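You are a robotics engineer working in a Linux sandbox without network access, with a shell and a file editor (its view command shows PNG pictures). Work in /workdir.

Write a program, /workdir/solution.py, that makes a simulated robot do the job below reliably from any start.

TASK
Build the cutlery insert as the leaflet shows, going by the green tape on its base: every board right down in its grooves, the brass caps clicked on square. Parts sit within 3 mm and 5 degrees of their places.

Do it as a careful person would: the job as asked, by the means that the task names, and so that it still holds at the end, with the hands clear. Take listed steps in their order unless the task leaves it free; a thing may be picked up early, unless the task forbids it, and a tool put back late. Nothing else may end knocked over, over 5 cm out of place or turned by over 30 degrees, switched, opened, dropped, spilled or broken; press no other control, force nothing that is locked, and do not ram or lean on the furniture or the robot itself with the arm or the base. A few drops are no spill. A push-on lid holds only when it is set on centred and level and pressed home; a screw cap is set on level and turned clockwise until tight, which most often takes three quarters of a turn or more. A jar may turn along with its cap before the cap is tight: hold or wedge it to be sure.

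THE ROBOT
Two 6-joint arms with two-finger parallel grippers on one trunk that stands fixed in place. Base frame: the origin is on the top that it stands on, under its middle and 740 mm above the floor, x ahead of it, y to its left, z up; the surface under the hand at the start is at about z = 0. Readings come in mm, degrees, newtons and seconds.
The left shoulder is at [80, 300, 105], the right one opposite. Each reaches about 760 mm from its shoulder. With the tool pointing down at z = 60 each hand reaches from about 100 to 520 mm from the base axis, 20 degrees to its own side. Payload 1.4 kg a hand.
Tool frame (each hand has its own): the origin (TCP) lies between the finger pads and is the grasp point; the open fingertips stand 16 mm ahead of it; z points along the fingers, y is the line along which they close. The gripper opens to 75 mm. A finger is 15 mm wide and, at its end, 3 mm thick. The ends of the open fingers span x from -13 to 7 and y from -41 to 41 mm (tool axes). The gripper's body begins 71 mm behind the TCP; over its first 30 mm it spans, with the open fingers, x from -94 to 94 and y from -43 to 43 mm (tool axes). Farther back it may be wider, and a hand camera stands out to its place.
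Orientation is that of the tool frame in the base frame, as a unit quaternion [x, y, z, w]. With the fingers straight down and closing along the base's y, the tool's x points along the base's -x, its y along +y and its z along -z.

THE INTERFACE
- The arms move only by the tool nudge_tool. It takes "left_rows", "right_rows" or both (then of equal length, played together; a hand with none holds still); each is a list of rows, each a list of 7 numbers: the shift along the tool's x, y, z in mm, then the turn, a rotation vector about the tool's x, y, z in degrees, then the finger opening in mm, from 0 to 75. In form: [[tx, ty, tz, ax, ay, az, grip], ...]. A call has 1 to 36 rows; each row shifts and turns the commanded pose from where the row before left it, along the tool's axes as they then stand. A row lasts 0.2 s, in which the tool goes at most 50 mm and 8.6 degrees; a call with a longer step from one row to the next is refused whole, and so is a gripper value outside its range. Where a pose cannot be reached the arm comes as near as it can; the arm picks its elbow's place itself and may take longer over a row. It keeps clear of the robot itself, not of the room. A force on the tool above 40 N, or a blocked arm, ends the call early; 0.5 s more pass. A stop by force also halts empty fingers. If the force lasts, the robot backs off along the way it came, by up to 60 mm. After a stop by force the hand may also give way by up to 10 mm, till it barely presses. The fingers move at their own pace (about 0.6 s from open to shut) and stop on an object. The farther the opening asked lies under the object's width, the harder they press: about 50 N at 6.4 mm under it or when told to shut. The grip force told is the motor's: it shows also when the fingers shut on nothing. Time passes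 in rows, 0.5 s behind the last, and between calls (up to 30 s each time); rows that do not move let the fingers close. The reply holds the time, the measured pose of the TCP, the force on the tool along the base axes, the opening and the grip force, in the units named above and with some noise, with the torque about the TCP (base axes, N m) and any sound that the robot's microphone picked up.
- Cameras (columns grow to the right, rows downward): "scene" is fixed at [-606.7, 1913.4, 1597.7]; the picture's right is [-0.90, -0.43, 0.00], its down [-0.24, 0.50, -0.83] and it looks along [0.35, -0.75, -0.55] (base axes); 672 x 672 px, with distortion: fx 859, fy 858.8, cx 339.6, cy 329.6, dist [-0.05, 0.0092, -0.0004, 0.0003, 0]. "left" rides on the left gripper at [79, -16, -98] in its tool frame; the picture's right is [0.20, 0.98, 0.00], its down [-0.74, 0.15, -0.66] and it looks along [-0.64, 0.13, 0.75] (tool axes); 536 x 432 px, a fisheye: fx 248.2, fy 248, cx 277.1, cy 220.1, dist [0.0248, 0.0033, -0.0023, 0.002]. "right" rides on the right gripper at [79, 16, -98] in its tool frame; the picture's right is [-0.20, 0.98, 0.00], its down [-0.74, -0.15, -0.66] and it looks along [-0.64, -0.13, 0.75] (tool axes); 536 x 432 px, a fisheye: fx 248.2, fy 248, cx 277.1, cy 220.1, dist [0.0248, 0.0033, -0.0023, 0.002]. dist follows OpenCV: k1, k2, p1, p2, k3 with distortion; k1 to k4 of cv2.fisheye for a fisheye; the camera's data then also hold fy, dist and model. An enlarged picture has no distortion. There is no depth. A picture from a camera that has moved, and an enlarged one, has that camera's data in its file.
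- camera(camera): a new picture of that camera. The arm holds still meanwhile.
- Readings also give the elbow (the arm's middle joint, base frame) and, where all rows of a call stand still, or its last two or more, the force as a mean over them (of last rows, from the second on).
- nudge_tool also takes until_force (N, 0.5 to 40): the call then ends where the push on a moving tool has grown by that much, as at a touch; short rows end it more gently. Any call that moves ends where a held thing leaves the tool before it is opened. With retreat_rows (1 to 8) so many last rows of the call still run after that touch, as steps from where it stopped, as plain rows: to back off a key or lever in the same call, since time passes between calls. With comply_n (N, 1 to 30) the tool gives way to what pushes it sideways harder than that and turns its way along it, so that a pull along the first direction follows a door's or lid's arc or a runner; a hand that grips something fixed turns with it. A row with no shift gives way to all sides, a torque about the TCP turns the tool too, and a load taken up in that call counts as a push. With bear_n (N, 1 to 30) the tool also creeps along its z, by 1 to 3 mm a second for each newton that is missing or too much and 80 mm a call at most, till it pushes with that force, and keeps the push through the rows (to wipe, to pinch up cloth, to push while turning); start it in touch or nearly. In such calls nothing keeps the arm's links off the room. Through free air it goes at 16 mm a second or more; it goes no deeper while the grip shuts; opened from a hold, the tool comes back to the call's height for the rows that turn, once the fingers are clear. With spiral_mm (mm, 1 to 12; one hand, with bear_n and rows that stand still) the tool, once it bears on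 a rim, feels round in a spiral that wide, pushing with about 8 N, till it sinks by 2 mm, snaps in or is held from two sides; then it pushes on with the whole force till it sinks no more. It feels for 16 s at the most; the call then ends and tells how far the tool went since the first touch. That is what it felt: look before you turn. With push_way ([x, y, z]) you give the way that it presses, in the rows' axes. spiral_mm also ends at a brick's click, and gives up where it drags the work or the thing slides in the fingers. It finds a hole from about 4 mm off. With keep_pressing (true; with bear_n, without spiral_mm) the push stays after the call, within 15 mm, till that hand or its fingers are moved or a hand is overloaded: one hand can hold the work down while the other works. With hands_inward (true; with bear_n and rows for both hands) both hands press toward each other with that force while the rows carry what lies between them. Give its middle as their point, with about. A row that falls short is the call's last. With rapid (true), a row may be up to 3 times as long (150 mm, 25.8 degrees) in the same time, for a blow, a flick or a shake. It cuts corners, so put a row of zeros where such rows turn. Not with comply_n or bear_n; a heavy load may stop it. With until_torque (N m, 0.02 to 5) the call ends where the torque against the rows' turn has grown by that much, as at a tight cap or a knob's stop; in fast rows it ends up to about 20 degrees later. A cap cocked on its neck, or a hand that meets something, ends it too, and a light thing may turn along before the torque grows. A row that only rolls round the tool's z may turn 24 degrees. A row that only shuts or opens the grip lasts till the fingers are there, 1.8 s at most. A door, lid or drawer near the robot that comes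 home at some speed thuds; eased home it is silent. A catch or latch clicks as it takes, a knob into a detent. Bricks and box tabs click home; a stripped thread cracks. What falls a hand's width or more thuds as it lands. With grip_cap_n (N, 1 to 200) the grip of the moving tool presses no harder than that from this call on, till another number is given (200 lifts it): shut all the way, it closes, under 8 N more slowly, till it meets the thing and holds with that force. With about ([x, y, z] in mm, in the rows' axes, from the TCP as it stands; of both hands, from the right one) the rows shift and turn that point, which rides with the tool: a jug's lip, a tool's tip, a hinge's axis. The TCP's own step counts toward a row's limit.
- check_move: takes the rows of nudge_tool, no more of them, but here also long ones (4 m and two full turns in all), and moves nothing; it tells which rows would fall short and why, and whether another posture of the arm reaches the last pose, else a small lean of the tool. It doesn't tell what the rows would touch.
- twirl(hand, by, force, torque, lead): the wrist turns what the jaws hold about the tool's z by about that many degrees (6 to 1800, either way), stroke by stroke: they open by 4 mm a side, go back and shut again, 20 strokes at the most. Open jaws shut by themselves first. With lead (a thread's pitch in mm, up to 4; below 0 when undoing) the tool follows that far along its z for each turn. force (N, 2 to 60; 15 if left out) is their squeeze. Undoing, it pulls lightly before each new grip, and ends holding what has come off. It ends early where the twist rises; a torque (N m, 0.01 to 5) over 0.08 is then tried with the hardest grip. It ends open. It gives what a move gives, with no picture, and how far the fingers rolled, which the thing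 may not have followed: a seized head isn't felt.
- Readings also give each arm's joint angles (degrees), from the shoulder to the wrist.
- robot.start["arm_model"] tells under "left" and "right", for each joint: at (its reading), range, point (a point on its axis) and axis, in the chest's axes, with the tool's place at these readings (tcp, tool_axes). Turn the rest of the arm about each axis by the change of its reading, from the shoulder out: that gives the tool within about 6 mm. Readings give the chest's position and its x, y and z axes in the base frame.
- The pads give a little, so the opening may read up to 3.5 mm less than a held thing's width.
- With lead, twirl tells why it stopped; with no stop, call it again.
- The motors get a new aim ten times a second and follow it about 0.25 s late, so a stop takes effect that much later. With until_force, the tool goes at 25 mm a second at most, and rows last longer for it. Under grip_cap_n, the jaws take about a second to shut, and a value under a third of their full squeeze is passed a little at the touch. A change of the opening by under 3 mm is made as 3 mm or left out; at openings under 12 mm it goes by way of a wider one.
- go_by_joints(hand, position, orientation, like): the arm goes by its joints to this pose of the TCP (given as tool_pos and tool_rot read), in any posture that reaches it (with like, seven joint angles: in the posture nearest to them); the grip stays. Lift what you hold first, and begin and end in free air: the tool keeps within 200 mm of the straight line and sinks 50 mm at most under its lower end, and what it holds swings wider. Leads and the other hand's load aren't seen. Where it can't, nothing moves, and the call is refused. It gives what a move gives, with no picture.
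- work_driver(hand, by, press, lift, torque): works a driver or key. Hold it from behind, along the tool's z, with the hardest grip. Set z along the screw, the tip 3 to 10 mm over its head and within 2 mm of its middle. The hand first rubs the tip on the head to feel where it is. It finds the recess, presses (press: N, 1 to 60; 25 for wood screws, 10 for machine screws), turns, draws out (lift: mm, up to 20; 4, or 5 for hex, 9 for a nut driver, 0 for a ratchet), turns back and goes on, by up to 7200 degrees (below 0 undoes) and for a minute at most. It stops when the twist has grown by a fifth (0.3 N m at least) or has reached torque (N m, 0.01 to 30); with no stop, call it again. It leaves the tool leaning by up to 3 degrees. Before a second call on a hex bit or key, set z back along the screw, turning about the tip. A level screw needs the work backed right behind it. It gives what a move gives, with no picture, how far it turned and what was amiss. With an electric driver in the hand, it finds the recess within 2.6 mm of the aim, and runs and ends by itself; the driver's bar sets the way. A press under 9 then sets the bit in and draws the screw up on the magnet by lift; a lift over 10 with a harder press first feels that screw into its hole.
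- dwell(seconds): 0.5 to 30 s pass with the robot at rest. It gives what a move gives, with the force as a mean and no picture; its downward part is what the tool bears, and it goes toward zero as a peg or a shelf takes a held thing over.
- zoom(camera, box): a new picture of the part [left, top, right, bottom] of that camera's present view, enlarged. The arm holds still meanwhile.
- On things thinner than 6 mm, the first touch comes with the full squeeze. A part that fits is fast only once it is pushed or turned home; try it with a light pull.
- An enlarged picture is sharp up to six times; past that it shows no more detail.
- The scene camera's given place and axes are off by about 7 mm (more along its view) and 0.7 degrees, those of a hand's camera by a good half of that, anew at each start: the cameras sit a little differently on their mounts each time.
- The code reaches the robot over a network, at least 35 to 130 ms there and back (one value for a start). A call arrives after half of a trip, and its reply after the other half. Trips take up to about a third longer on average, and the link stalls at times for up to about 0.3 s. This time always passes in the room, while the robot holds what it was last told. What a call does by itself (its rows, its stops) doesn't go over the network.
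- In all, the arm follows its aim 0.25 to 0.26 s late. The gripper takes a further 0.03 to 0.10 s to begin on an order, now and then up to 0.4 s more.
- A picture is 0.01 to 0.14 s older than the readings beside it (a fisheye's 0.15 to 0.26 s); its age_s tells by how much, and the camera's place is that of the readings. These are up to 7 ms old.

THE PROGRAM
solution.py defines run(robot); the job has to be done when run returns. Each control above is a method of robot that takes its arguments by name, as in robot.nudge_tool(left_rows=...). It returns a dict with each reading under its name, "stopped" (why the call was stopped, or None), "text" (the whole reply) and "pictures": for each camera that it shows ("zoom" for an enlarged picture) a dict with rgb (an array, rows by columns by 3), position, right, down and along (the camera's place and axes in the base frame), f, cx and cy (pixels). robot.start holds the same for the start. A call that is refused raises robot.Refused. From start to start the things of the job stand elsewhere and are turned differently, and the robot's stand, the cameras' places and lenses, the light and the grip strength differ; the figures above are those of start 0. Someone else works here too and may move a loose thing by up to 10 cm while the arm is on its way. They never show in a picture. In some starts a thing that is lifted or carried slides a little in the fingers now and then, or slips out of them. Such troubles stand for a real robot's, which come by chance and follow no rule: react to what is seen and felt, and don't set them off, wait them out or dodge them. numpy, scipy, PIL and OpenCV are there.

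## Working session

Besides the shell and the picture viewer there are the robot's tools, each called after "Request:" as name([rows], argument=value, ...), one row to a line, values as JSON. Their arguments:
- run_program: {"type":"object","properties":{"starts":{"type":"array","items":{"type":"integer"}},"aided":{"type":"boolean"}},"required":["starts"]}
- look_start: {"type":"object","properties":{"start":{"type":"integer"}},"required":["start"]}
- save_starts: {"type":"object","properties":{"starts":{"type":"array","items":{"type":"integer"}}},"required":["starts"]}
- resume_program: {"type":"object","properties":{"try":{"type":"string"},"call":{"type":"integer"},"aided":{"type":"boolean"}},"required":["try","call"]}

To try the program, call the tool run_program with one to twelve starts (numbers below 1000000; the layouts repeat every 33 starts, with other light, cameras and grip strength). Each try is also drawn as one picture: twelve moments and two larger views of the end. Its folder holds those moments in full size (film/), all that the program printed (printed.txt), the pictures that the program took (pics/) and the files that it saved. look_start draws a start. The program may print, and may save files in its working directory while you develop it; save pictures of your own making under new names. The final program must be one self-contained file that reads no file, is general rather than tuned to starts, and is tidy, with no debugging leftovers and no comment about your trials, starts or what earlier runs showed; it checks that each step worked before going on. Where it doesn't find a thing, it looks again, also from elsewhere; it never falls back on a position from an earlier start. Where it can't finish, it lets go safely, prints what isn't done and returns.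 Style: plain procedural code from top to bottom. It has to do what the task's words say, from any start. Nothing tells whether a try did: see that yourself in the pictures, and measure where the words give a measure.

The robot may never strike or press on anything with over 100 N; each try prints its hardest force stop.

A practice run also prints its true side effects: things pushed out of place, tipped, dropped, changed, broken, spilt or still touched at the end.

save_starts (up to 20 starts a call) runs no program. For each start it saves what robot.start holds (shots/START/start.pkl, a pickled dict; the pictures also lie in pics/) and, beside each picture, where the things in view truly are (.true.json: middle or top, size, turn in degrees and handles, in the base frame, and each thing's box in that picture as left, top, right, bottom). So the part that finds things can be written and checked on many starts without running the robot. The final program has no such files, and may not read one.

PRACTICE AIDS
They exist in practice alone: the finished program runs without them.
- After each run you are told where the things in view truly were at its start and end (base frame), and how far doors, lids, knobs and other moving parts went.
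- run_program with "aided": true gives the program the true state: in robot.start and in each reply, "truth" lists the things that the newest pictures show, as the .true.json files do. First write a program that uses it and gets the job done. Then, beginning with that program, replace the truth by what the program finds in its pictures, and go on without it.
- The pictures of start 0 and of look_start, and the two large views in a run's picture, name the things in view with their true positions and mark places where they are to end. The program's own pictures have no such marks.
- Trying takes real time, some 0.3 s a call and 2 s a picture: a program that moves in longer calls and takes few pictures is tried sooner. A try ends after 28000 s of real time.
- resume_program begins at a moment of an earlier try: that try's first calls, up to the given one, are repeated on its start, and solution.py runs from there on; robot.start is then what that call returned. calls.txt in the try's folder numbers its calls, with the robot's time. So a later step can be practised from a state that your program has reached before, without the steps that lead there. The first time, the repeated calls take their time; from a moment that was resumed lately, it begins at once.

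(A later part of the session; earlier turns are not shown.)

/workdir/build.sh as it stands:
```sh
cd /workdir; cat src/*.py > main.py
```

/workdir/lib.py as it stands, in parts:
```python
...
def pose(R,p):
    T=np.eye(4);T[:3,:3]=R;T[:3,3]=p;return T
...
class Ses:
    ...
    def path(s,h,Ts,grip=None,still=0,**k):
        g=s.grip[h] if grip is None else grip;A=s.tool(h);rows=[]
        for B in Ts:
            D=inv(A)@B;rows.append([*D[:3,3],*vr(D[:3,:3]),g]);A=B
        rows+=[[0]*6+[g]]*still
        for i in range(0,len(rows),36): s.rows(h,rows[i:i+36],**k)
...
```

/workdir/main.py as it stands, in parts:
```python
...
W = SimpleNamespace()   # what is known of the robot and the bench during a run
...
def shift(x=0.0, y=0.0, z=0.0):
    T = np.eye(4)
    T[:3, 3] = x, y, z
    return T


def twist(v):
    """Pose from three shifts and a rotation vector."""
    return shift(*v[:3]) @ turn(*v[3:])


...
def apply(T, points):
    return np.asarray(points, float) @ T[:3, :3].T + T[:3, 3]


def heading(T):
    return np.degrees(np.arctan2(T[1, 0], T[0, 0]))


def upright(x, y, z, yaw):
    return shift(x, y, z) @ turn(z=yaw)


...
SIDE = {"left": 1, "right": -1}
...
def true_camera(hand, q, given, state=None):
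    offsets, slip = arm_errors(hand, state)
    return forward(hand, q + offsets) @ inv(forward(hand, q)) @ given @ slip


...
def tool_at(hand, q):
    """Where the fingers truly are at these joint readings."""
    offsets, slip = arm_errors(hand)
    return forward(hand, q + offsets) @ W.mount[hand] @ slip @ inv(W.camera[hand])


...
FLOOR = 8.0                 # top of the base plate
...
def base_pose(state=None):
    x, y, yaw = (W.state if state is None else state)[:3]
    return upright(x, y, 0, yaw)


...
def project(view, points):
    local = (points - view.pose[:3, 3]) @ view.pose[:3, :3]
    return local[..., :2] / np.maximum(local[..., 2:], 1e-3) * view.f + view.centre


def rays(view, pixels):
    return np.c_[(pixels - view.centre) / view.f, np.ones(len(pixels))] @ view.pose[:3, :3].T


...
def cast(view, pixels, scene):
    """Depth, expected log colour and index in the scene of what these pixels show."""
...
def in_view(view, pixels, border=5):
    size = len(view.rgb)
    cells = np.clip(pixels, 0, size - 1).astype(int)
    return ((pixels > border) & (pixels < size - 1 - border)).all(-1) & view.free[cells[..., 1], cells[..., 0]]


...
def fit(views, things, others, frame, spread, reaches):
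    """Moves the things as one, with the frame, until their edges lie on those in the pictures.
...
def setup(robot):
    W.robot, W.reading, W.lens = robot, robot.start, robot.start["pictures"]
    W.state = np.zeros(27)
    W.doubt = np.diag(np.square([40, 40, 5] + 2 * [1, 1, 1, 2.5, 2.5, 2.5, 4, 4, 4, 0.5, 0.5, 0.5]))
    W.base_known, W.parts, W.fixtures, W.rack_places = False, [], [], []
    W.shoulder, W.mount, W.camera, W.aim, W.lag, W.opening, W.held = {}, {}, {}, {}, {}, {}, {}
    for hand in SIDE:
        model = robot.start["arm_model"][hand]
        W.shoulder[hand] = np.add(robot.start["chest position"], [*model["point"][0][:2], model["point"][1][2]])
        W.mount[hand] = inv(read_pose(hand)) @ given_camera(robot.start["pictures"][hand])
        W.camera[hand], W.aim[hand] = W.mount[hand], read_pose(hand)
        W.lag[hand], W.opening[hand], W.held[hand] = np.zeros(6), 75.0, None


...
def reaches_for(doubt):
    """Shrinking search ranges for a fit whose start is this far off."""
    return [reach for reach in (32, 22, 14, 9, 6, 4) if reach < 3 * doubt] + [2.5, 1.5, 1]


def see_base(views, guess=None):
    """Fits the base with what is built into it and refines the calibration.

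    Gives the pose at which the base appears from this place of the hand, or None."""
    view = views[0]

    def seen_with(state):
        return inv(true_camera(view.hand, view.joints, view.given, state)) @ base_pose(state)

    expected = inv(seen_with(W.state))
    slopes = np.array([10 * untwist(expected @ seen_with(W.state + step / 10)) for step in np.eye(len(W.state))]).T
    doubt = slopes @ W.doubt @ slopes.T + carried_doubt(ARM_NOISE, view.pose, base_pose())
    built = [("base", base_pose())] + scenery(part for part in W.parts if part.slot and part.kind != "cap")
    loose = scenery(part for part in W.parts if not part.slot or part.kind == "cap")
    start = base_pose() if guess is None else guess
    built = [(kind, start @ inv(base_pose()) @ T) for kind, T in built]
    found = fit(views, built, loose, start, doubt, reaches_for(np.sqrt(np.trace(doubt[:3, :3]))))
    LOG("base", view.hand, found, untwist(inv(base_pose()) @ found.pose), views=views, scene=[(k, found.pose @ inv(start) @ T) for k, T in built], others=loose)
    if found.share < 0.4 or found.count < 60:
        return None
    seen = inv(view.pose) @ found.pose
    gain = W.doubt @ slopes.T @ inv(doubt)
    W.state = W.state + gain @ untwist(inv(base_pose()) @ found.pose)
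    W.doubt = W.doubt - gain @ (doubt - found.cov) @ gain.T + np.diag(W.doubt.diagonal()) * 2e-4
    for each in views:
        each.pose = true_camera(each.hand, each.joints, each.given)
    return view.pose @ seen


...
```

View /tmp/sv_17.png

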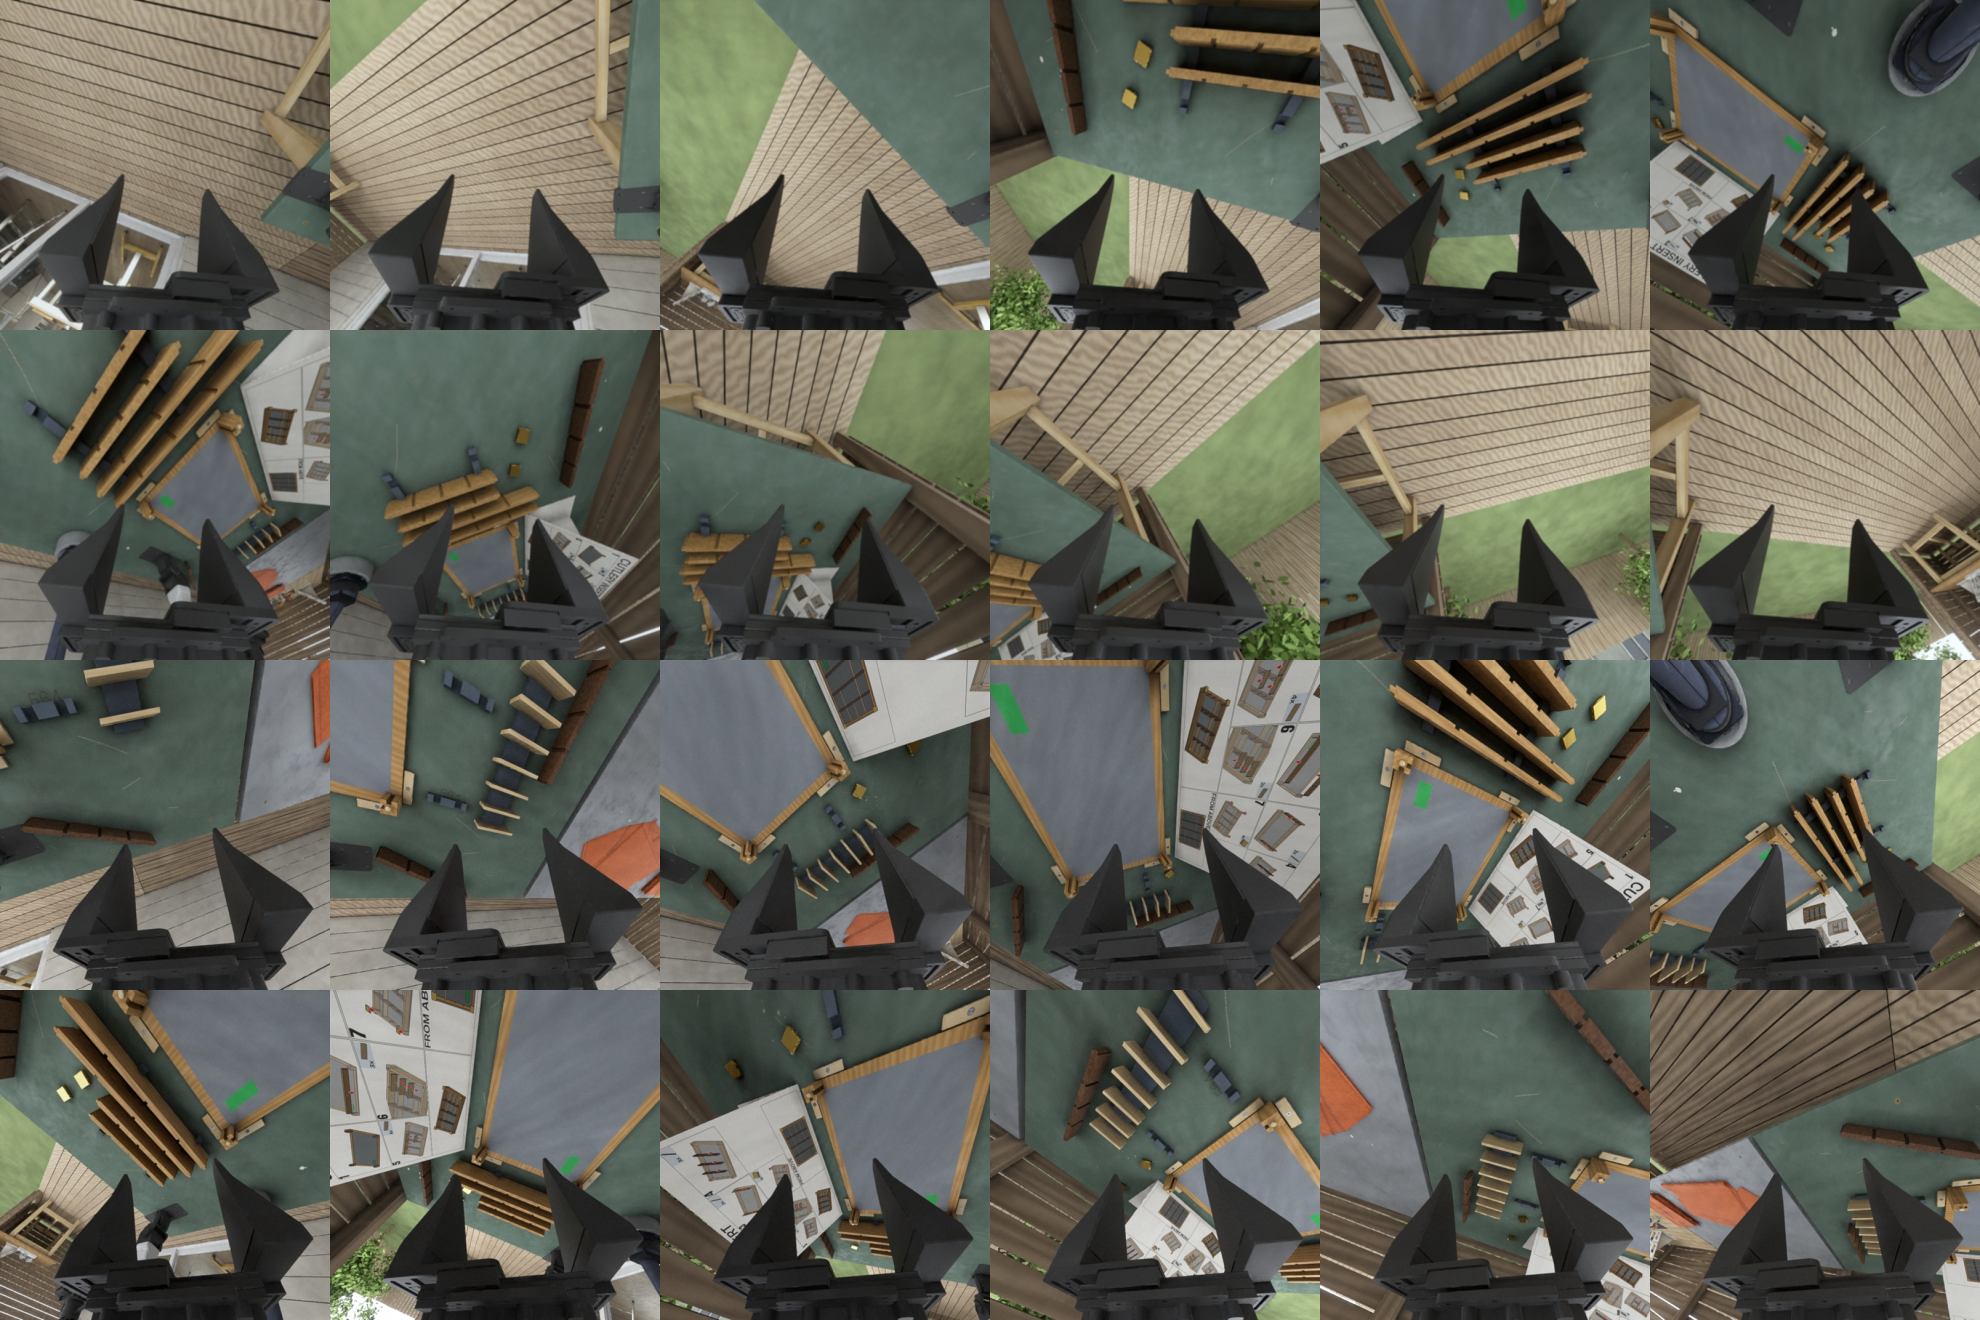

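View /tmp/sv_19.png

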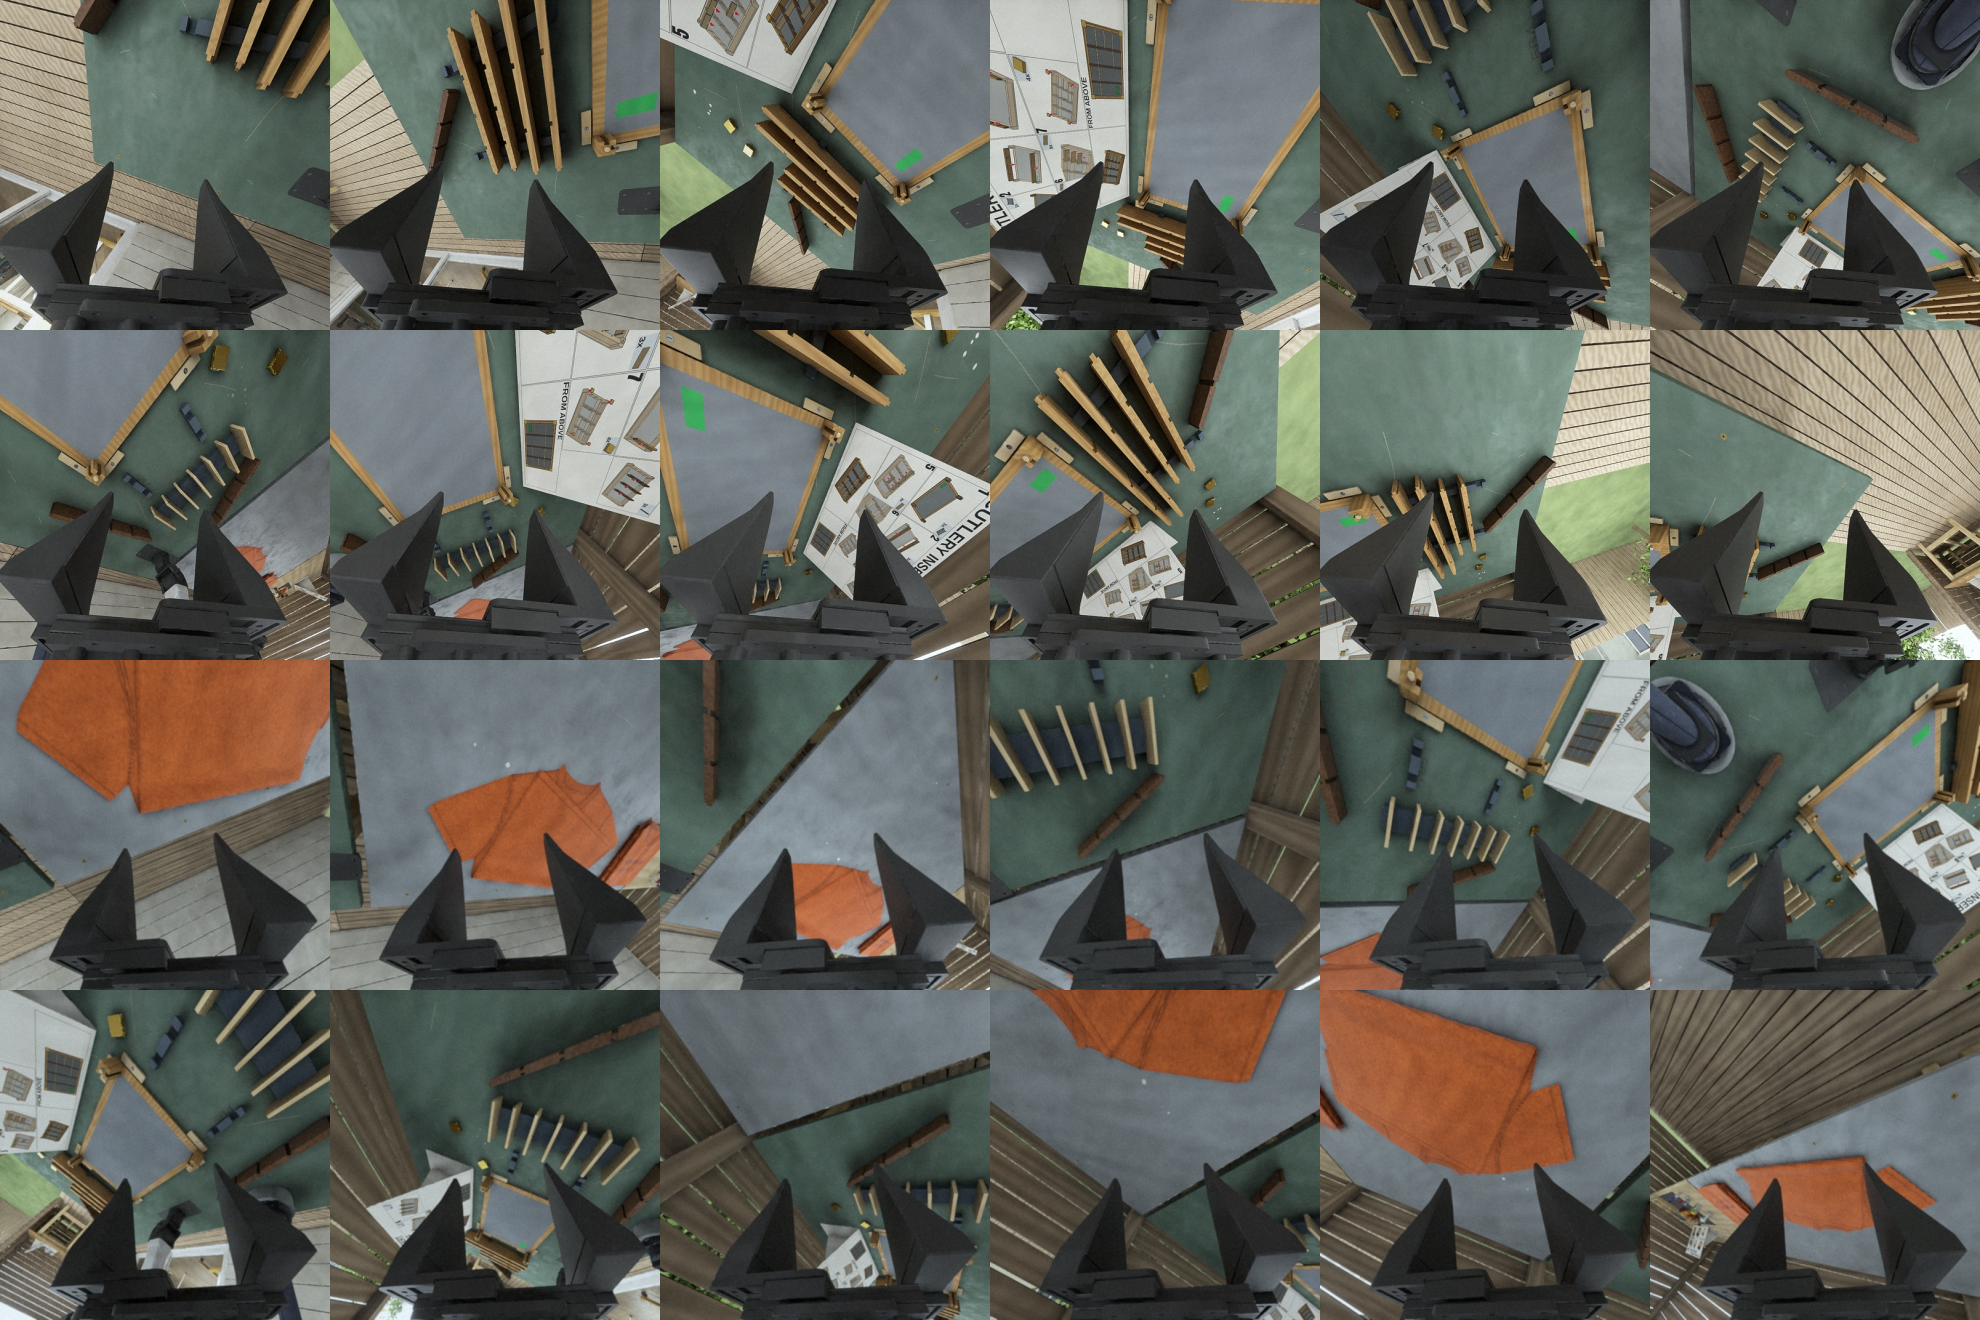

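```bash
cd /workdir && cat mont.py; ls shots/3 shots/3/pics; python mont.py /tmp/m.png 5 0.58 $(for i in $(seq 0 19); do echo shots/$i/pics/*scene.png; done)
```

```text
import sys,cv2,numpy as np
# usage: mont.py out cols scale files...
out,cols,sc=sys.argv[1],int(sys.argv[2]),float(sys.argv[3])
ims=[]
for f in sys.argv[4:]:
    im=cv2.imread(f)
    if sc!=1: im=cv2.resize(im,None,fx=sc,fy=sc,interpolation=cv2.INTER_AREA if sc<1 else cv2.INTER_CUBIC)
    cv2.putText(im,f.split('/')[-1][:-4],(4,16),0,0.55,(0,255,255),1,cv2.LINE_AA)
    ims.append(im)
H=max(i.shape[0] for i in ims);W=max(i.shape[1] for i in ims)
rows=(len(ims)+cols-1)//cols
M=np.zeros((rows*H,cols*W,3),np.uint8)
for k,i in enumerate(ims):
    r,c=divmod(k,cols);M[r*H:r*H+i.shape[0],c*W:c*W+i.shape[1]]=i
cv2.imwrite(out,M)
shots/3:
pics
start.pkl

shots/3/pics:
000_left.json
000_left.png
000_left.true.json
000_right.json
000_right.png
000_right.true.json
000_scene.json
000_scene.png
000_scene.true.json
```

View /tmp/m.png

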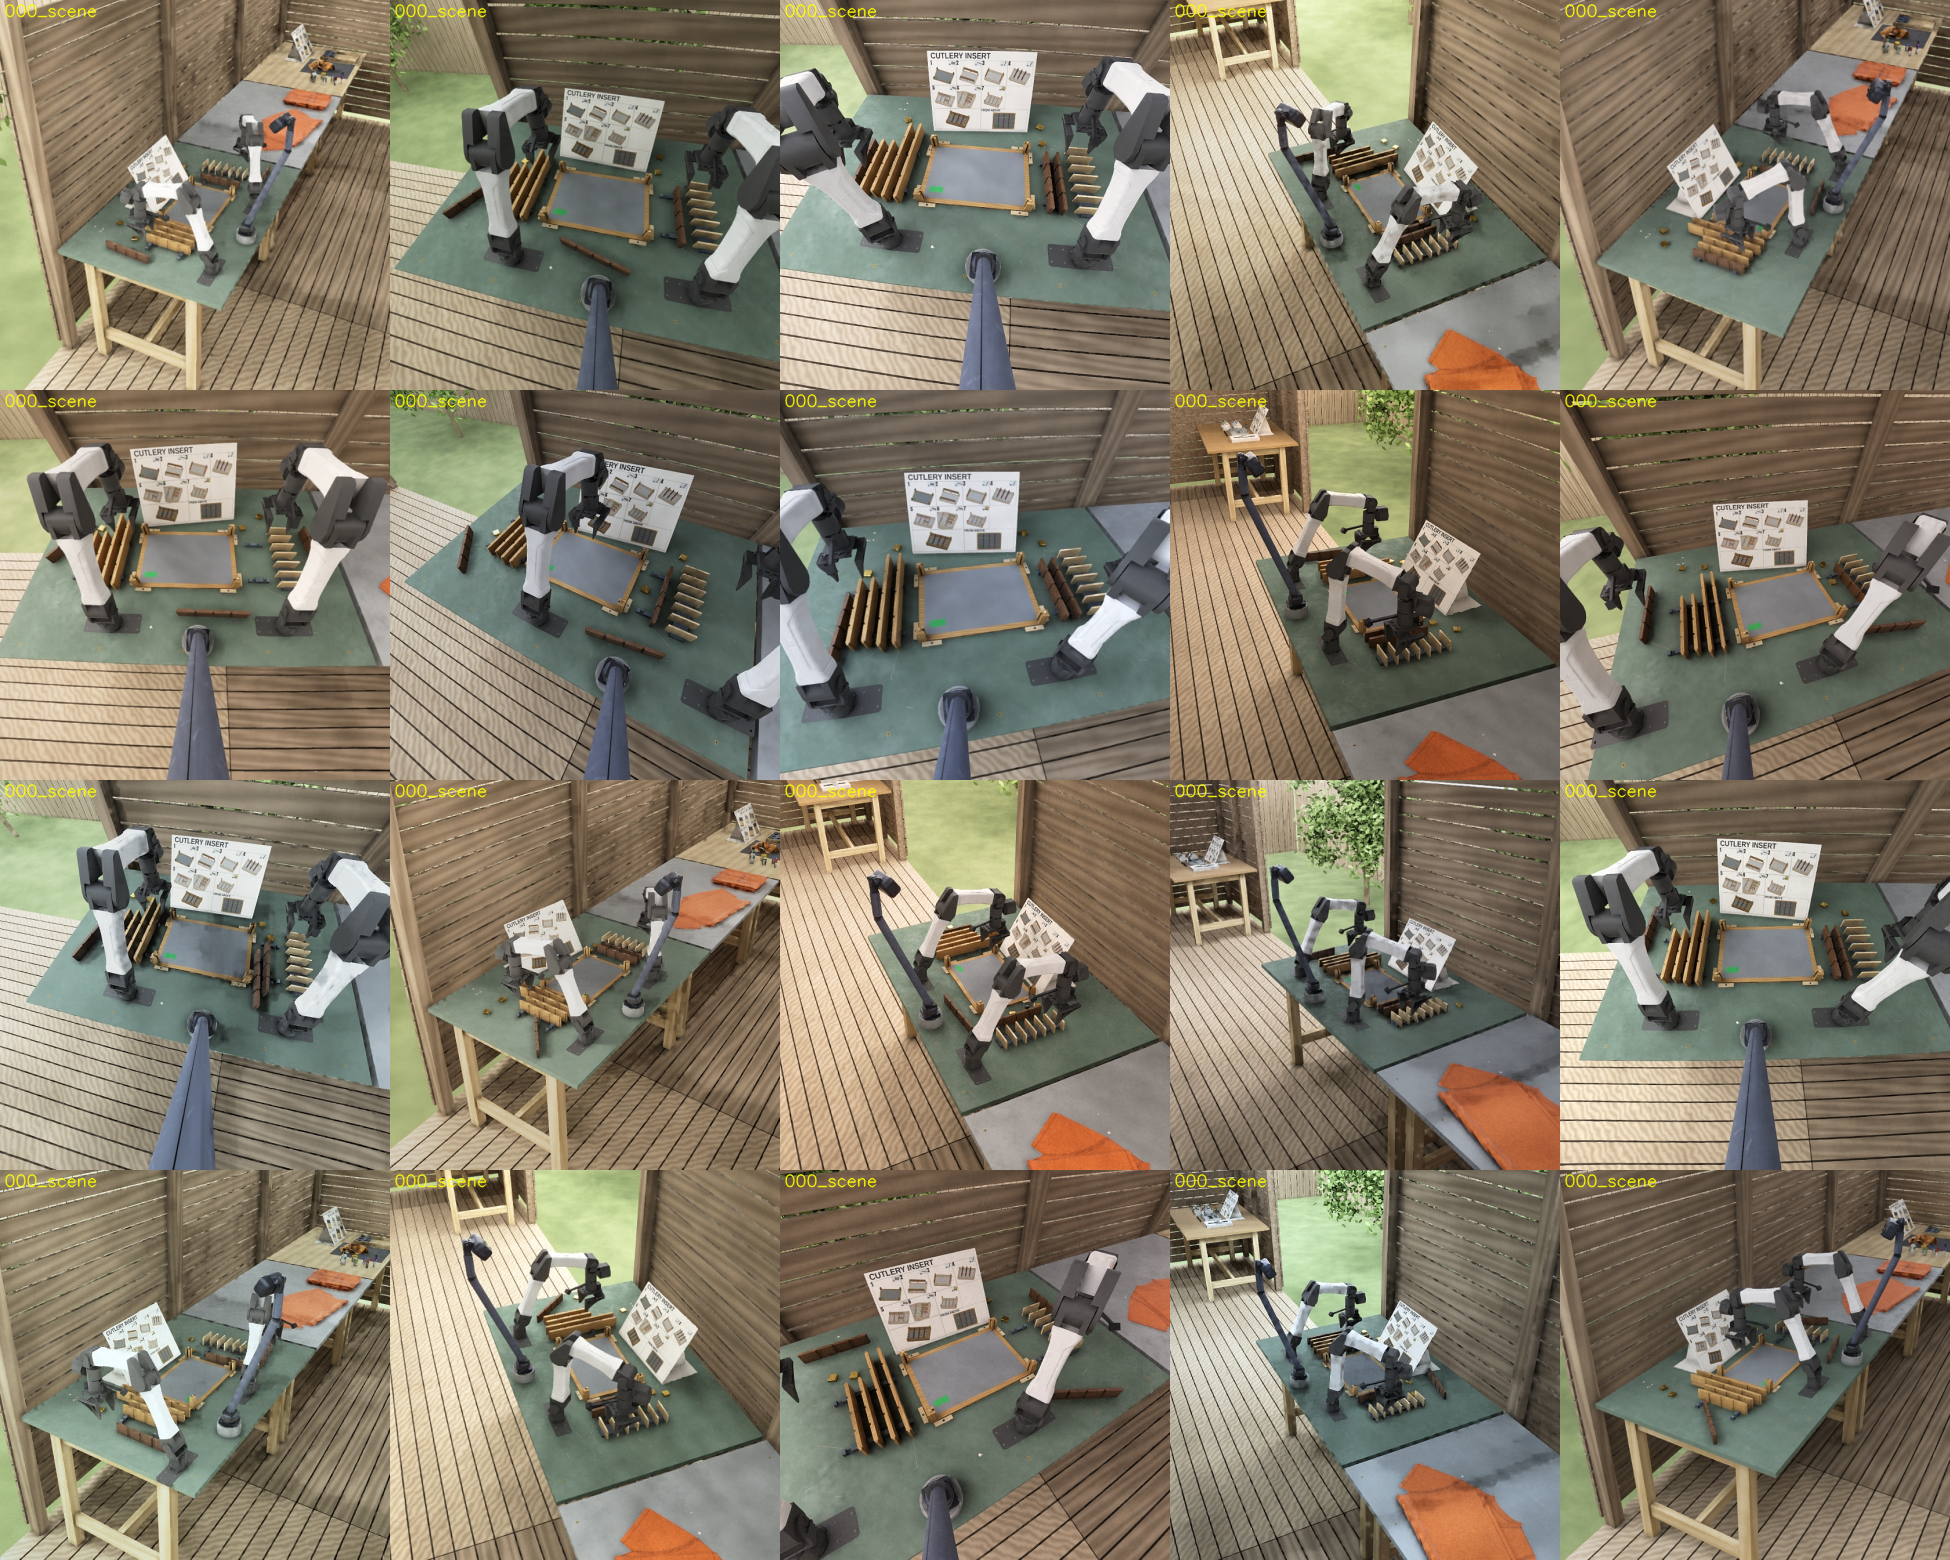

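```bash
cd /workdir && sh build.sh && cat > /tmp/t1.py <<'E'
import sys; sys.path.insert(0,'/workdir')
import main,pickle,cv2,numpy as np,dev
from main import *
V,T,Wd=pickle.load(open('runs/014_start17/survey.pkl','rb'))
vars(W).update(Wd)
for p in [(0,75,84),(-25,105,84),(-30,120,84),(-15,110,84),(25,55,80),(15,75,84),(30,65,60),(45,45,60),(-45,125,84),(20,45,84),(-20,85,84),(35,35,84)]:
    q=np.array([0,*p,90,0]);T=tool_at('left',q);C=T@W.camera['left']
    print(p,'pitch',180-sum(p),'tool',T[:3,3]-[60,300,0],'cam',C[:3,3]-[60,300,0])
for s in range(20):
    st=pickle.load(open('shots/%d/start.pkl'%s,'rb'))
    out=[]
    for h in SIDE:
        im=np.log(cv2.GaussianBlur(st['pictures'][h]['rgb'].astype(np.float32),(0,0),1.5)+4)
        r,b=im[...,0]-im[...,1],im[...,2]-im[...,1]
        m=(r<-0.08)&(b>-0.28)&(b<0.05)
        f=(slice(380,420),slice(240,300))
        out.append('%s n %5d mat %s r %.2f b %.2f | palm r %.2f b %.2f'%(h,m.sum(),np.exp(np.median(im[m],0)).round(),np.median(r[m]),np.median(b[m]),np.median(r[f]),np.median(b[f])))
    print(s,*out)
E
python /tmp/t1.py 2>&1 | grep -v Warn
```

```text
(0, 75, 84) pitch 21 tool [286.22   0.   250.18] cam [177.27 -16.79 313.34]
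(-25, 105, 84) pitch 16 tool [163.28   0.   202.7 ] cam [ 60.25 -16.79 275.11]
(-30, 120, 84) pitch 6 tool [114.42   0.   149.96] cam [ 25.53 -16.79 239.16]
(-15, 110, 84) pitch 1 tool [161.23   0.   157.3 ] cam [ 80.45 -16.79 253.91]
(25, 55, 80) pitch 20 tool [403.33   0.   204.96] cam [295.5  -16.79 270.01]
(15, 75, 84) pitch 6 tool [314.75   0.   176.33] cam [225.86 -16.79 265.53]
(30, 65, 60) pitch 25 tool [463.03   0.   135.57] cam [349.95 -16.79 190.97]
(45, 45, 60) pitch 30 tool [533.78   0.   121.48] cam [416.29 -16.79 166.81]
(-45, 125, 84) pitch 16 tool [ 88.18   0.   150.11] cam [-14.85 -16.79 222.52]
(20, 45, 84) pitch 31 tool [393.08   0.   282.29] cam [274.82 -16.79 325.57]
(-20, 85, 84) pitch 31 tool [212.49   0.   282.29] cam [ 94.23 -16.79 325.57]
(35, 35, 84) pitch 26 tool [446.97   0.   226.09] cam [332.93 -16.79 279.51]
0 left n 40543 mat [116. 126. 112.] r -0.09 b -0.12 | palm r 0.05 b -0.06 right n 85745 mat [123. 143. 133.] r -0.15 b -0.07 | palm r -0.03 b 0.00
1 left n 38967 mat [80. 95. 83.] r -0.16 b -0.13 | palm r -0.02 b -0.02 right n 118595 mat [ 81. 102.  94.] r -0.23 b -0.07 | palm r -0.09 b 0.04
2 left n 70723 mat [144. 169. 159.] r -0.15 b -0.05 | palm r -0.01 b 0.04 right n 69614 mat [100. 117. 111.] r -0.16 b -0.06 | palm r -0.00 b 0.05
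3 left n   528 mat [5. 5. 5.] r -0.10 b -0.07 | palm r 0.07 b -0.10 right n 62776 mat [105. 117. 103.] r -0.11 b -0.13 | palm r 0.01 b -0.05
4 left n 81082 mat [127. 144. 138.] r -0.13 b -0.05 | palm r -0.01 b 0.04 right n 77289 mat [101. 117. 109.] r -0.14 b -0.07 | palm r -0.02 b 0.03
5 left n 33330 mat [ 95. 110.  96.] r -0.13 b -0.13 | palm r 0.00 b -0.03 right n 39219 mat [122. 134. 116.] r -0.09 b -0.15 | palm r 0.07 b -0.06
6 left n 19703 mat [88. 98. 90.] r -0.10 b -0.08 | palm r 0.04 b 0.03 right n 69193 mat [114. 128. 118.] r -0.11 b -0.08 | palm r 0.04 b 0.03
7 left n 67801 mat [104. 125. 119.] r -0.18 b -0.05 | palm r -0.04 b 0.05 right n 93933 mat [ 87. 112. 112.] r -0.26 b 0.00 | palm r -0.12 b 0.11
8 left n 67744 mat [107. 125. 119.] r -0.18 b -0.10 | palm r -0.05 b 0.01 right n 85887 mat [101. 119. 105.] r -0.16 b -0.12 | palm r -0.01 b -0.02
9 left n 59078 mat [ 95. 106.  91.] r -0.10 b -0.14 | palm r 0.07 b -0.04 right n 70854 mat [ 98. 109.  93.] r -0.10 b -0.15 | palm r 0.07 b -0.07
10 left n 46637 mat [ 93. 111. 105.] r -0.15 b -0.07 | palm r -0.04 b 0.04 right n 70487 mat [104. 122. 114.] r -0.15 b -0.07 | palm r -0.03 b 0.02
11 left n 70484 mat [117. 136. 126.] r -0.15 b -0.08 | palm r -0.04 b 0.01 right n 78781 mat [123. 137. 122.] r -0.11 b -0.11 | palm r 0.02 b -0.04
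12 left n  9262 mat [106. 116.  99.] r -0.09 b -0.16 | palm r 0.06 b -0.06 right n 69399 mat [106. 119. 104.] r -0.11 b -0.14 | palm r 0.04 b -0.04
13 left n 51623 mat [87. 99. 91.] r -0.12 b -0.07 | palm r -0.00 b 0.03 right n 80709 mat [ 99. 114. 105.] r -0.14 b -0.08 | palm r -0.01 b 0.01
14 left n 64215 mat [ 90. 109. 102.] r -0.19 b -0.07 | palm r -0.05 b 0.04 right n 82194 mat [113. 127. 113.] r -0.11 b -0.11 | palm r 0.04 b -0.02
15 left n 62065 mat [114. 126. 110.] r -0.10 b -0.14 | palm r 0.03 b -0.06 right n 85411 mat [113. 124. 111.] r -0.10 b -0.12 | palm r 0.03 b -0.05
16 left n  7439 mat [106. 116.  99.] r -0.09 b -0.16 | palm r 0.07 b -0.06 right n 82661 mat [110. 125. 109.] r -0.13 b -0.13 | palm r 0.01 b -0.04
17 left n 74907 mat [ 85. 102.  93.] r -0.17 b -0.09 | palm r -0.02 b 0.01 right n 94088 mat [103. 120. 110.] r -0.16 b -0.09 | palm r 0.01 b -0.00
18 left n 75163 mat [ 99. 120. 113.] r -0.18 b -0.05 | palm r -0.08 b 0.04 right n 88841 mat [111. 130. 120.] r -0.15 b -0.08 | palm r -0.03 b 0.00
19 left n 26745 mat [70. 83. 75.] r -0.17 b -0.11 | palm r -0.03 b 0.01 right n 79854 mat [79. 97. 89.] r -0.20 b -0.08 | palm r -0.05 b 0.02
```

```bash
cd /workdir && cat > src/55_find.py <<'E'


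# ---------------------------------------------------------------- finding things

CELL = 2.0
GRID = np.stack(np.meshgrid(np.arange(-150, 850, CELL), np.arange(-1000, 1000, CELL)), axis=-1)
TAPE_PLACE = (-85, 141, FLOOR)
FELT_PROBES = np.array([(x * (122 + out), y * (182 + out), FLOOR, -np.sign(out)) for out in (-20, -7, 7, 20)
                        for x, y in itertools.product(np.linspace(-1, 1, 9), repeat=2) if max(abs(x), abs(y)) == 1])


def tints(view):
    """Log brightness, redness and blueness of a picture. The grey gripper tells the camera's colour cast."""
    logs = np.log(cv2.GaussianBlur(view.rgb.astype(np.float32), (0, 0), 1) + 5)
    if view.hand not in W.tint:
        grey = logs[ndimage.binary_erosion(~view.free, iterations=12)]
        W.tint[view.hand] = np.median(grey - grey[:, 1:2], axis=0)
    red, green, blue = np.moveaxis(logs - W.tint[view.hand], 2, 0)
    return green, red - green, blue - green


def felt_match(view, poses):
    """How well the outline of the felt lies on the picture, for each of these poses of the base."""
    _, red, blue = tints(view)
    felt = (blue > 0.02) & (np.abs(red + 0.06) < 0.1)
    pixels = project(view, np.array([apply(T, FELT_PROBES[:, :3]) for T in poses]))
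    cells = np.clip(pixels, 0, len(felt) - 1).astype(int)
    return (np.where(felt[cells[..., 1], cells[..., 0]], 1, -1) * FELT_PROBES[:, 3] * in_view(view, pixels)).mean(1)


def base_by_tape(view):
    """The best match and pose of a base whose tape is a green patch of this picture."""
    _, red, blue = tints(view)
    labels, _ = ndimage.label((red < -0.45) & (blue < -0.3) & view.free)
    sizes = np.bincount(labels.ravel())[1:]
    poses = []
    for patch in np.argsort(-sizes)[:4]:
        ray = rays(view, np.argwhere(labels == patch + 1).mean(0)[None, ::-1])[0]
        if sizes[patch] > 25 and ray[2] < -0.2:
            tape = view.pose[:3, 3] + ray * (FLOOR - view.pose[2, 3]) / ray[2]
            poses += [upright(*tape, yaw) @ inv(shift(*TAPE_PLACE)) for yaw in range(0, 360, 3)]
    matches = felt_match(view, poses) if poses else [0]
    return max(matches), poses[np.argmax(matches)] if poses else None


def from_above(view, layer, z):
    """A layer of a picture laid out on the grid at height z, NaN where it is not seen."""
    lens = np.array([[view.f, 0, view.centre[0]], [0, view.f, view.centre[1]], [0, 0, 1]])
    H = lens @ (inv(view.pose) @ shift(*GRID[0, 0], z))[:3, [0, 1, 3]] * [CELL, CELL, 1]
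    laid = cv2.warpPerspective(np.where(view.free, layer, np.nan).astype(np.float32), H, GRID.shape[1::-1],
                               flags=cv2.WARP_INVERSE_MAP | cv2.INTER_NEAREST, borderValue=np.nan)
    depth = H[2, 0] * np.arange(GRID.shape[1]) + H[2, 1] * np.arange(GRID.shape[0])[:, None] + H[2, 2]
    laid[(depth < 40) | (depth > 650)] = np.nan
    return laid
E
cat > /tmp/t2.py <<'E'
import sys; sys.path.insert(0,'/workdir')
import main,pickle,cv2,numpy as np,dev,os
from main import *
os.makedirs('/tmp/o',exist_ok=True);os.chdir('/tmp/o');open('log.txt','w')
for s in (17,19):
    V,T,Wd=pickle.load(open('/workdir/runs/014_start%d/survey.pkl'%s,'rb'))
    vars(W).update(Wd);W.tint={};W.reading={}
    G=[base_by_tape(v) for v in V]
    print(W.tint)
    for i,(m,T) in enumerate(G):
        if T is not None: print(i,V[i].hand,'%.2f'%m,T[:2,3],heading(T))
E
sh build.sh; python /tmp/t2.py
```

```text
{'left': array([-0.01,  0.  , -0.02], dtype=float32), 'right': array([ 0.01,  0.  , -0.02], dtype=float32)}
4 left 0.25 [ 330.33 -256.38] -5.999999999999997
5 left 0.59 [ 346.79 -264.52] 3.0000000000000004
6 left 0.65 [ 332.05 -276.05] 0.0
7 left 0.47 [ 342.13 -274.92] 0.0
14 right 0.18 [ 421.71 -420.74] -87.0
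15 right 0.62 [ 348.09 -240.17] -3.000000000000031
16 right 0.70 [ 335.9  -234.85] -3.000000000000031
18 right 0.36 [ 330.57 -243.98] -3.000000000000031
19 right 0.46 [ 342.08 -247.59] -3.000000000000031
20 right 0.61 [ 348.3  -270.54] -3.000000000000031
21 right 0.24 [ 359.45 -284.35] 0.0
{'left': array([-0.02,  0.  , -0.03], dtype=float32), 'right': array([-0.03,  0.  , -0.01], dtype=float32)}
1 left 0.20 [349.9  256.93] 0.0
2 left 0.45 [351.81 248.9 ] 0.0
3 left 0.66 [349.5  233.78] 0.0
5 left 0.52 [337.02 227.48] 3.0000000000000004
7 left 0.23 [404.95 127.24] -99.00000000000001
8 left 0.60 [336.95 261.93] 0.0
9 left 0.23 [330.68 260.41] 0.0
10 left 0.20 [152.85 253.82] -63.000000000000014
16 right 0.12 [388.6  146.86] -105.0
17 right 0.74 [337.89 238.45] 0.0
```

```bash
cd /workdir && python - <<'E'
import re
s=open('src/50_calibrate.py').read()
s=s.replace("def see_base(views, guess=None):","def see_base(views):")
s=s.replace("""    start = base_pose() if guess is None else guess
    built = [(kind, start @ inv(base_pose()) @ T) for kind, T in built]
    found = fit(views, built, loose, start, doubt, reaches_for(np.sqrt(np.trace(doubt[:3, :3]))))
""","""    start, off = base_pose(), np.sqrt(np.trace(doubt[:3, :3]))
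    for size in (1, 0.4, 0.15) if off > 12 else ():
        trials = [start @ twist(v) for v in size * np.random.default_rng(0).multivariate_normal(np.zeros(6), doubt, 600)]
        start = trials[np.argmax(felt_match(view, trials))]
    built = [(kind, start @ inv(base_pose()) @ T) for kind, T in built]
    found = fit(views, built, loose, start, doubt, reaches_for(min(off, 6)))
""")
open('src/50_calibrate.py','w').write(s)
s=open('src/40_motion.py').read()
s=s.replace("W.base_known, W.parts, W.fixtures, W.rack_places = False, [], [], []","W.base_known, W.parts, W.fixtures, W.rack_places, W.tint = False, [], [], [], {}")
open('src/40_motion.py','w').write(s)
E
cat >> src/55_find.py <<'E'


def sight(camera, points):
    """From 0 to 1 for each point: how well a camera at this pose sees it in its wide window, clear of the fingers."""
    local = apply(inv(camera), points)
    x, y = (local[:, :2] / np.maximum(local[:, 2:], 1)).T
    return ((np.abs(x) < 0.95) & (y > -1.15) & (y < -0.1)) * np.minimum(1, (300 / norm(local, axis=1)) ** 2)


def find_base(views):
    """Finds the base by its tape, and calibrates with all the pictures that show it."""
    match, T = max((base_by_tape(view) for view in views), key=lambda each: each[0])
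    if match < 0.4:
        return False
    W.state[:3] = *T[:2, 3], heading(T)
    outline = apply(T, FELT_PROBES[:, :3])
    for view in sorted(views, key=lambda view: -sight(view.pose, outline).mean()):
        view.pose = true_camera(view.hand, view.joints, view.given)
        if sight(view.pose, outline).mean() > 0.1 and see_base([view]) is not None:
            W.base_known = True
    for view in views:
        view.pose = true_camera(view.hand, view.joints, view.given)
    return W.base_known
E
cat > /tmp/t2.py <<'E'
import sys; sys.path.insert(0,'/workdir')
import main,pickle,cv2,numpy as np,dev,os,time
from main import *
os.makedirs('/tmp/o',exist_ok=True);os.chdir('/tmp/o');open('log.txt','w')
for s in (17,19):
    V,T,Wd=pickle.load(open('/workdir/runs/014_start%d/survey.pkl'%s,'rb'))
    vars(W).update(Wd);W.tint={};W.reading={}
    t=time.time();print(find_base(V),time.time()-t)
    print(W.state[:3],W.state[3:15],W.state[15:],np.sqrt(W.doubt.diagonal()),sep='\n')
    pickle.dump((V,T,dict(vars(W))),open('/tmp/o/cal%d.pkl'%s,'wb'))
E
sh build.sh; python /tmp/t2.py; cat /tmp/o/log.txt
```

```text
True 2.317389965057373
[ 331.76 -252.93   -0.63]
[ 0.69  0.56  0.13  1.2   1.34 -0.44 -0.66 -2.72 -3.18 -0.1   0.13  0.18]
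[-0.35 -0.22  0.51  1.83 -0.23 -2.26 -4.15  0.91  2.25 -0.4   0.24  0.26]
[0.92 1.78 0.32 0.37 0.44 0.76 0.69 0.32 0.73 1.41 2.02 2.3  0.21 0.34 0.38 0.39 0.25 0.73 0.63 0.18 0.53 1.18 1.8  2.   0.13 0.33 0.37]
True 2.3092358112335205
[338.34 258.46   1.97]
[-1.47  0.21  0.52  0.71  0.5   0.37  4.8   5.73  7.37 -0.26  0.1  -0.17]
[ 1.63  0.88 -0.   -2.69  0.69  0.11 -2.88 -1.28  0.55 -0.27 -0.32 -0.14]
[0.95 1.79 0.32 0.38 0.28 0.73 0.64 0.19 0.53 1.2  1.86 2.07 0.13 0.33 0.37 0.35 0.46 0.76 0.69 0.32 0.7  1.4  2.03 2.31 0.2  0.34 0.38]
0 [001] base left share 0.96 n 595 sd [0.35 0.29 0.59 0.16 0.13 0.08] [  0.53 -31.31  14.42  -2.93   0.59   2.96]
0 [002] base left share 0.91 n 396 sd [0.23 0.42 0.5  0.14 0.22 0.09] [-7.89 -2.5  -2.52  0.55  0.37  0.14]
0 [003] base right share 0.90 n 463 sd [0.2  0.12 0.35 0.14 0.3  0.05] [16.27 -5.4   0.23 -0.36 -1.9  -2.21]
0 [004] base right share 0.94 n 499 sd [0.14 0.2  0.48 0.17 0.2  0.05] [-4.56 12.17  0.25  1.11  1.07  0.4 ]
0 [005] base right share 0.95 n 320 sd [0.36 0.22 0.66 0.23 0.27 0.11] [-2.04 -7.49 -2.21 -0.82  0.09  0.15]
0 [006] base right share 0.94 n 273 sd [0.22 0.5  0.42 0.19 0.23 0.1 ] [-1.89  1.74 -0.99  0.37  0.08 -0.19]
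0 [007] base right share 0.95 n 304 sd [0.32 0.17 0.71 0.21 0.25 0.09] [-2.84  2.09  0.1   0.41  0.26 -0.04]
0 [008] base right share 0.95 n 403 sd [0.14 0.13 0.28 0.12 0.16 0.04] [-0.16 -0.53 -0.83 -0.1   0.14  0.16]
0 [009] base left share 0.90 n 290 sd [0.41 0.2  0.94 0.23 0.2  0.09] [-0.79  4.37 -5.31  0.53  0.23 -0.05]
0 [010] base right share 0.95 n 340 sd [0.24 0.32 0.54 0.11 0.16 0.09] [ 0.43 -3.32 -3.75 -0.63  0.18 -0.29]
0 [011] base right share 0.97 n 196 sd [0.56 0.2  1.44 0.22 0.22 0.12] [-0.84 -4.21 -1.91 -0.49  0.17  0.02]
0 [012] base right share 0.93 n 606 sd [0.34 0.29 0.54 0.16 0.12 0.09] [ 3.7   2.96 -2.38 -0.41  1.18  1.06]
0 [013] base left share 0.83 n 459 sd [0.18 0.12 0.36 0.15 0.28 0.05] [-13.63  14.12   1.01   0.61  -0.83  -1.06]
0 [014] base right share 0.91 n 400 sd [0.24 0.38 0.51 0.14 0.2  0.09] [ -6.47 -16.35 -11.49  -1.58   0.53  -0.39]
0 [015] base left share 0.96 n 470 sd [0.14 0.19 0.6  0.17 0.24 0.05] [ -7.39 -21.43   1.71  -1.75   0.81  -0.4 ]
0 [016] base left share 0.96 n 356 sd [0.37 0.2  0.69 0.23 0.28 0.11] [-2.74  9.12 -3.87  1.21  0.09 -0.12]
0 [017] base left share 0.83 n 239 sd [0.24 0.61 0.45 0.2  0.24 0.11] [-2.74 -0.83 -1.74 -0.31  0.23  0.2 ]
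0 [018] base left share 0.93 n 253 sd [0.36 0.18 0.77 0.22 0.25 0.09] [-3.66 -1.84 -1.57 -0.67  0.37  0.21]
0 [019] base left share 0.95 n 300 sd [0.18 0.35 0.32 0.15 0.2  0.08] [-0.69  0.92 -0.71  0.27  0.18 -0.14]
0 [020] base right share 0.96 n 310 sd [0.37 0.2  0.85 0.18 0.2  0.08] [-2.36 -2.06 -5.57 -0.68  0.59 -0.07]
0 [021] base left share 0.84 n 259 sd [0.36 0.32 1.   0.21 0.19 0.11] [-0.94  4.47 -3.25  0.48  0.4   0.22]
0 [022] base left share 0.92 n 220 sd [0.42 0.21 1.27 0.23 0.24 0.12] [-1.96  4.84 -2.1   0.47  0.32 -0.02]
```

```bash
cd /workdir && cat >> src/55_find.py <<'E'


def map_bench(views):
    """Maps of the bench: where it lies bare, and what colours every picture agrees on above each spot."""
    layers = {name: np.full(GRID.shape[:2], np.nan, np.float32) for name in ("bare", "tall", "low", "white")}
    colours, counts = 0, 0
    for view in views:
        light, red, blue = tints(view)
        mat = (np.abs(red + 0.15) < 0.09) & (np.abs(blue + 0.09) < 0.09) & (light > 3.4)
        light = light - W.light.setdefault(view.hand, 4.7)
        warm = (red > 0.02) & (red - blue > 0.15) & (light > -1.6)
        white = (np.abs(red) < 0.07) & (np.abs(blue) < 0.07) & (light > 0.1)
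        wide = ndimage.maximum_filter(warm, 5)
        layers["bare"] = np.fmax(layers["bare"], from_above(view, ndimage.minimum_filter(mat, 7), 0))
        layers["white"] = np.fmin(layers["white"], from_above(view, ndimage.maximum_filter(white, 5), 6))
        for name, z in (("tall", 44), ("tall", 30), ("low", 9)):
            layers[name] = np.fmin(layers[name], from_above(view, np.where(white & ~wide, np.nan, wide), z))
        counts = counts + ~np.isnan(from_above(view, light, 44))
    layers["counts"]=counts
    return layers
E
cat > /tmp/t3.py <<'E'
import sys; sys.path.insert(0,'/workdir')
import main,pickle,cv2,numpy as np,dev,os,time
from main import *
os.chdir('/tmp/o');open('log.txt','w')
rows=[]
for s in (17,19):
    V,T,Wd=pickle.load(open('/tmp/o/cal%d.pkl'%s,'rb'))
    vars(W).update(Wd);W.light={}
    t=time.time();L=map_bench(V);print(time.time()-t)
    def im(a): return np.where(np.isnan(a),80,a*255).astype(np.uint8)
    A=np.dstack([im(L['white']),im(L['bare'])//2,im(L['tall'])]);B=np.dstack([im(L['low'])]*3);B[...,0]=np.minimum(L['counts']*30,255)
    rows.append(np.hstack([np.rot90(x[:,:],1)[:,::-1] for x in (A,B)]))
cv2.imwrite('/tmp/m.png',np.vstack(rows))
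E
sh build.sh; python /tmp/t3.py
```

```text
1.2604703903198242
1.2177767753601074
```

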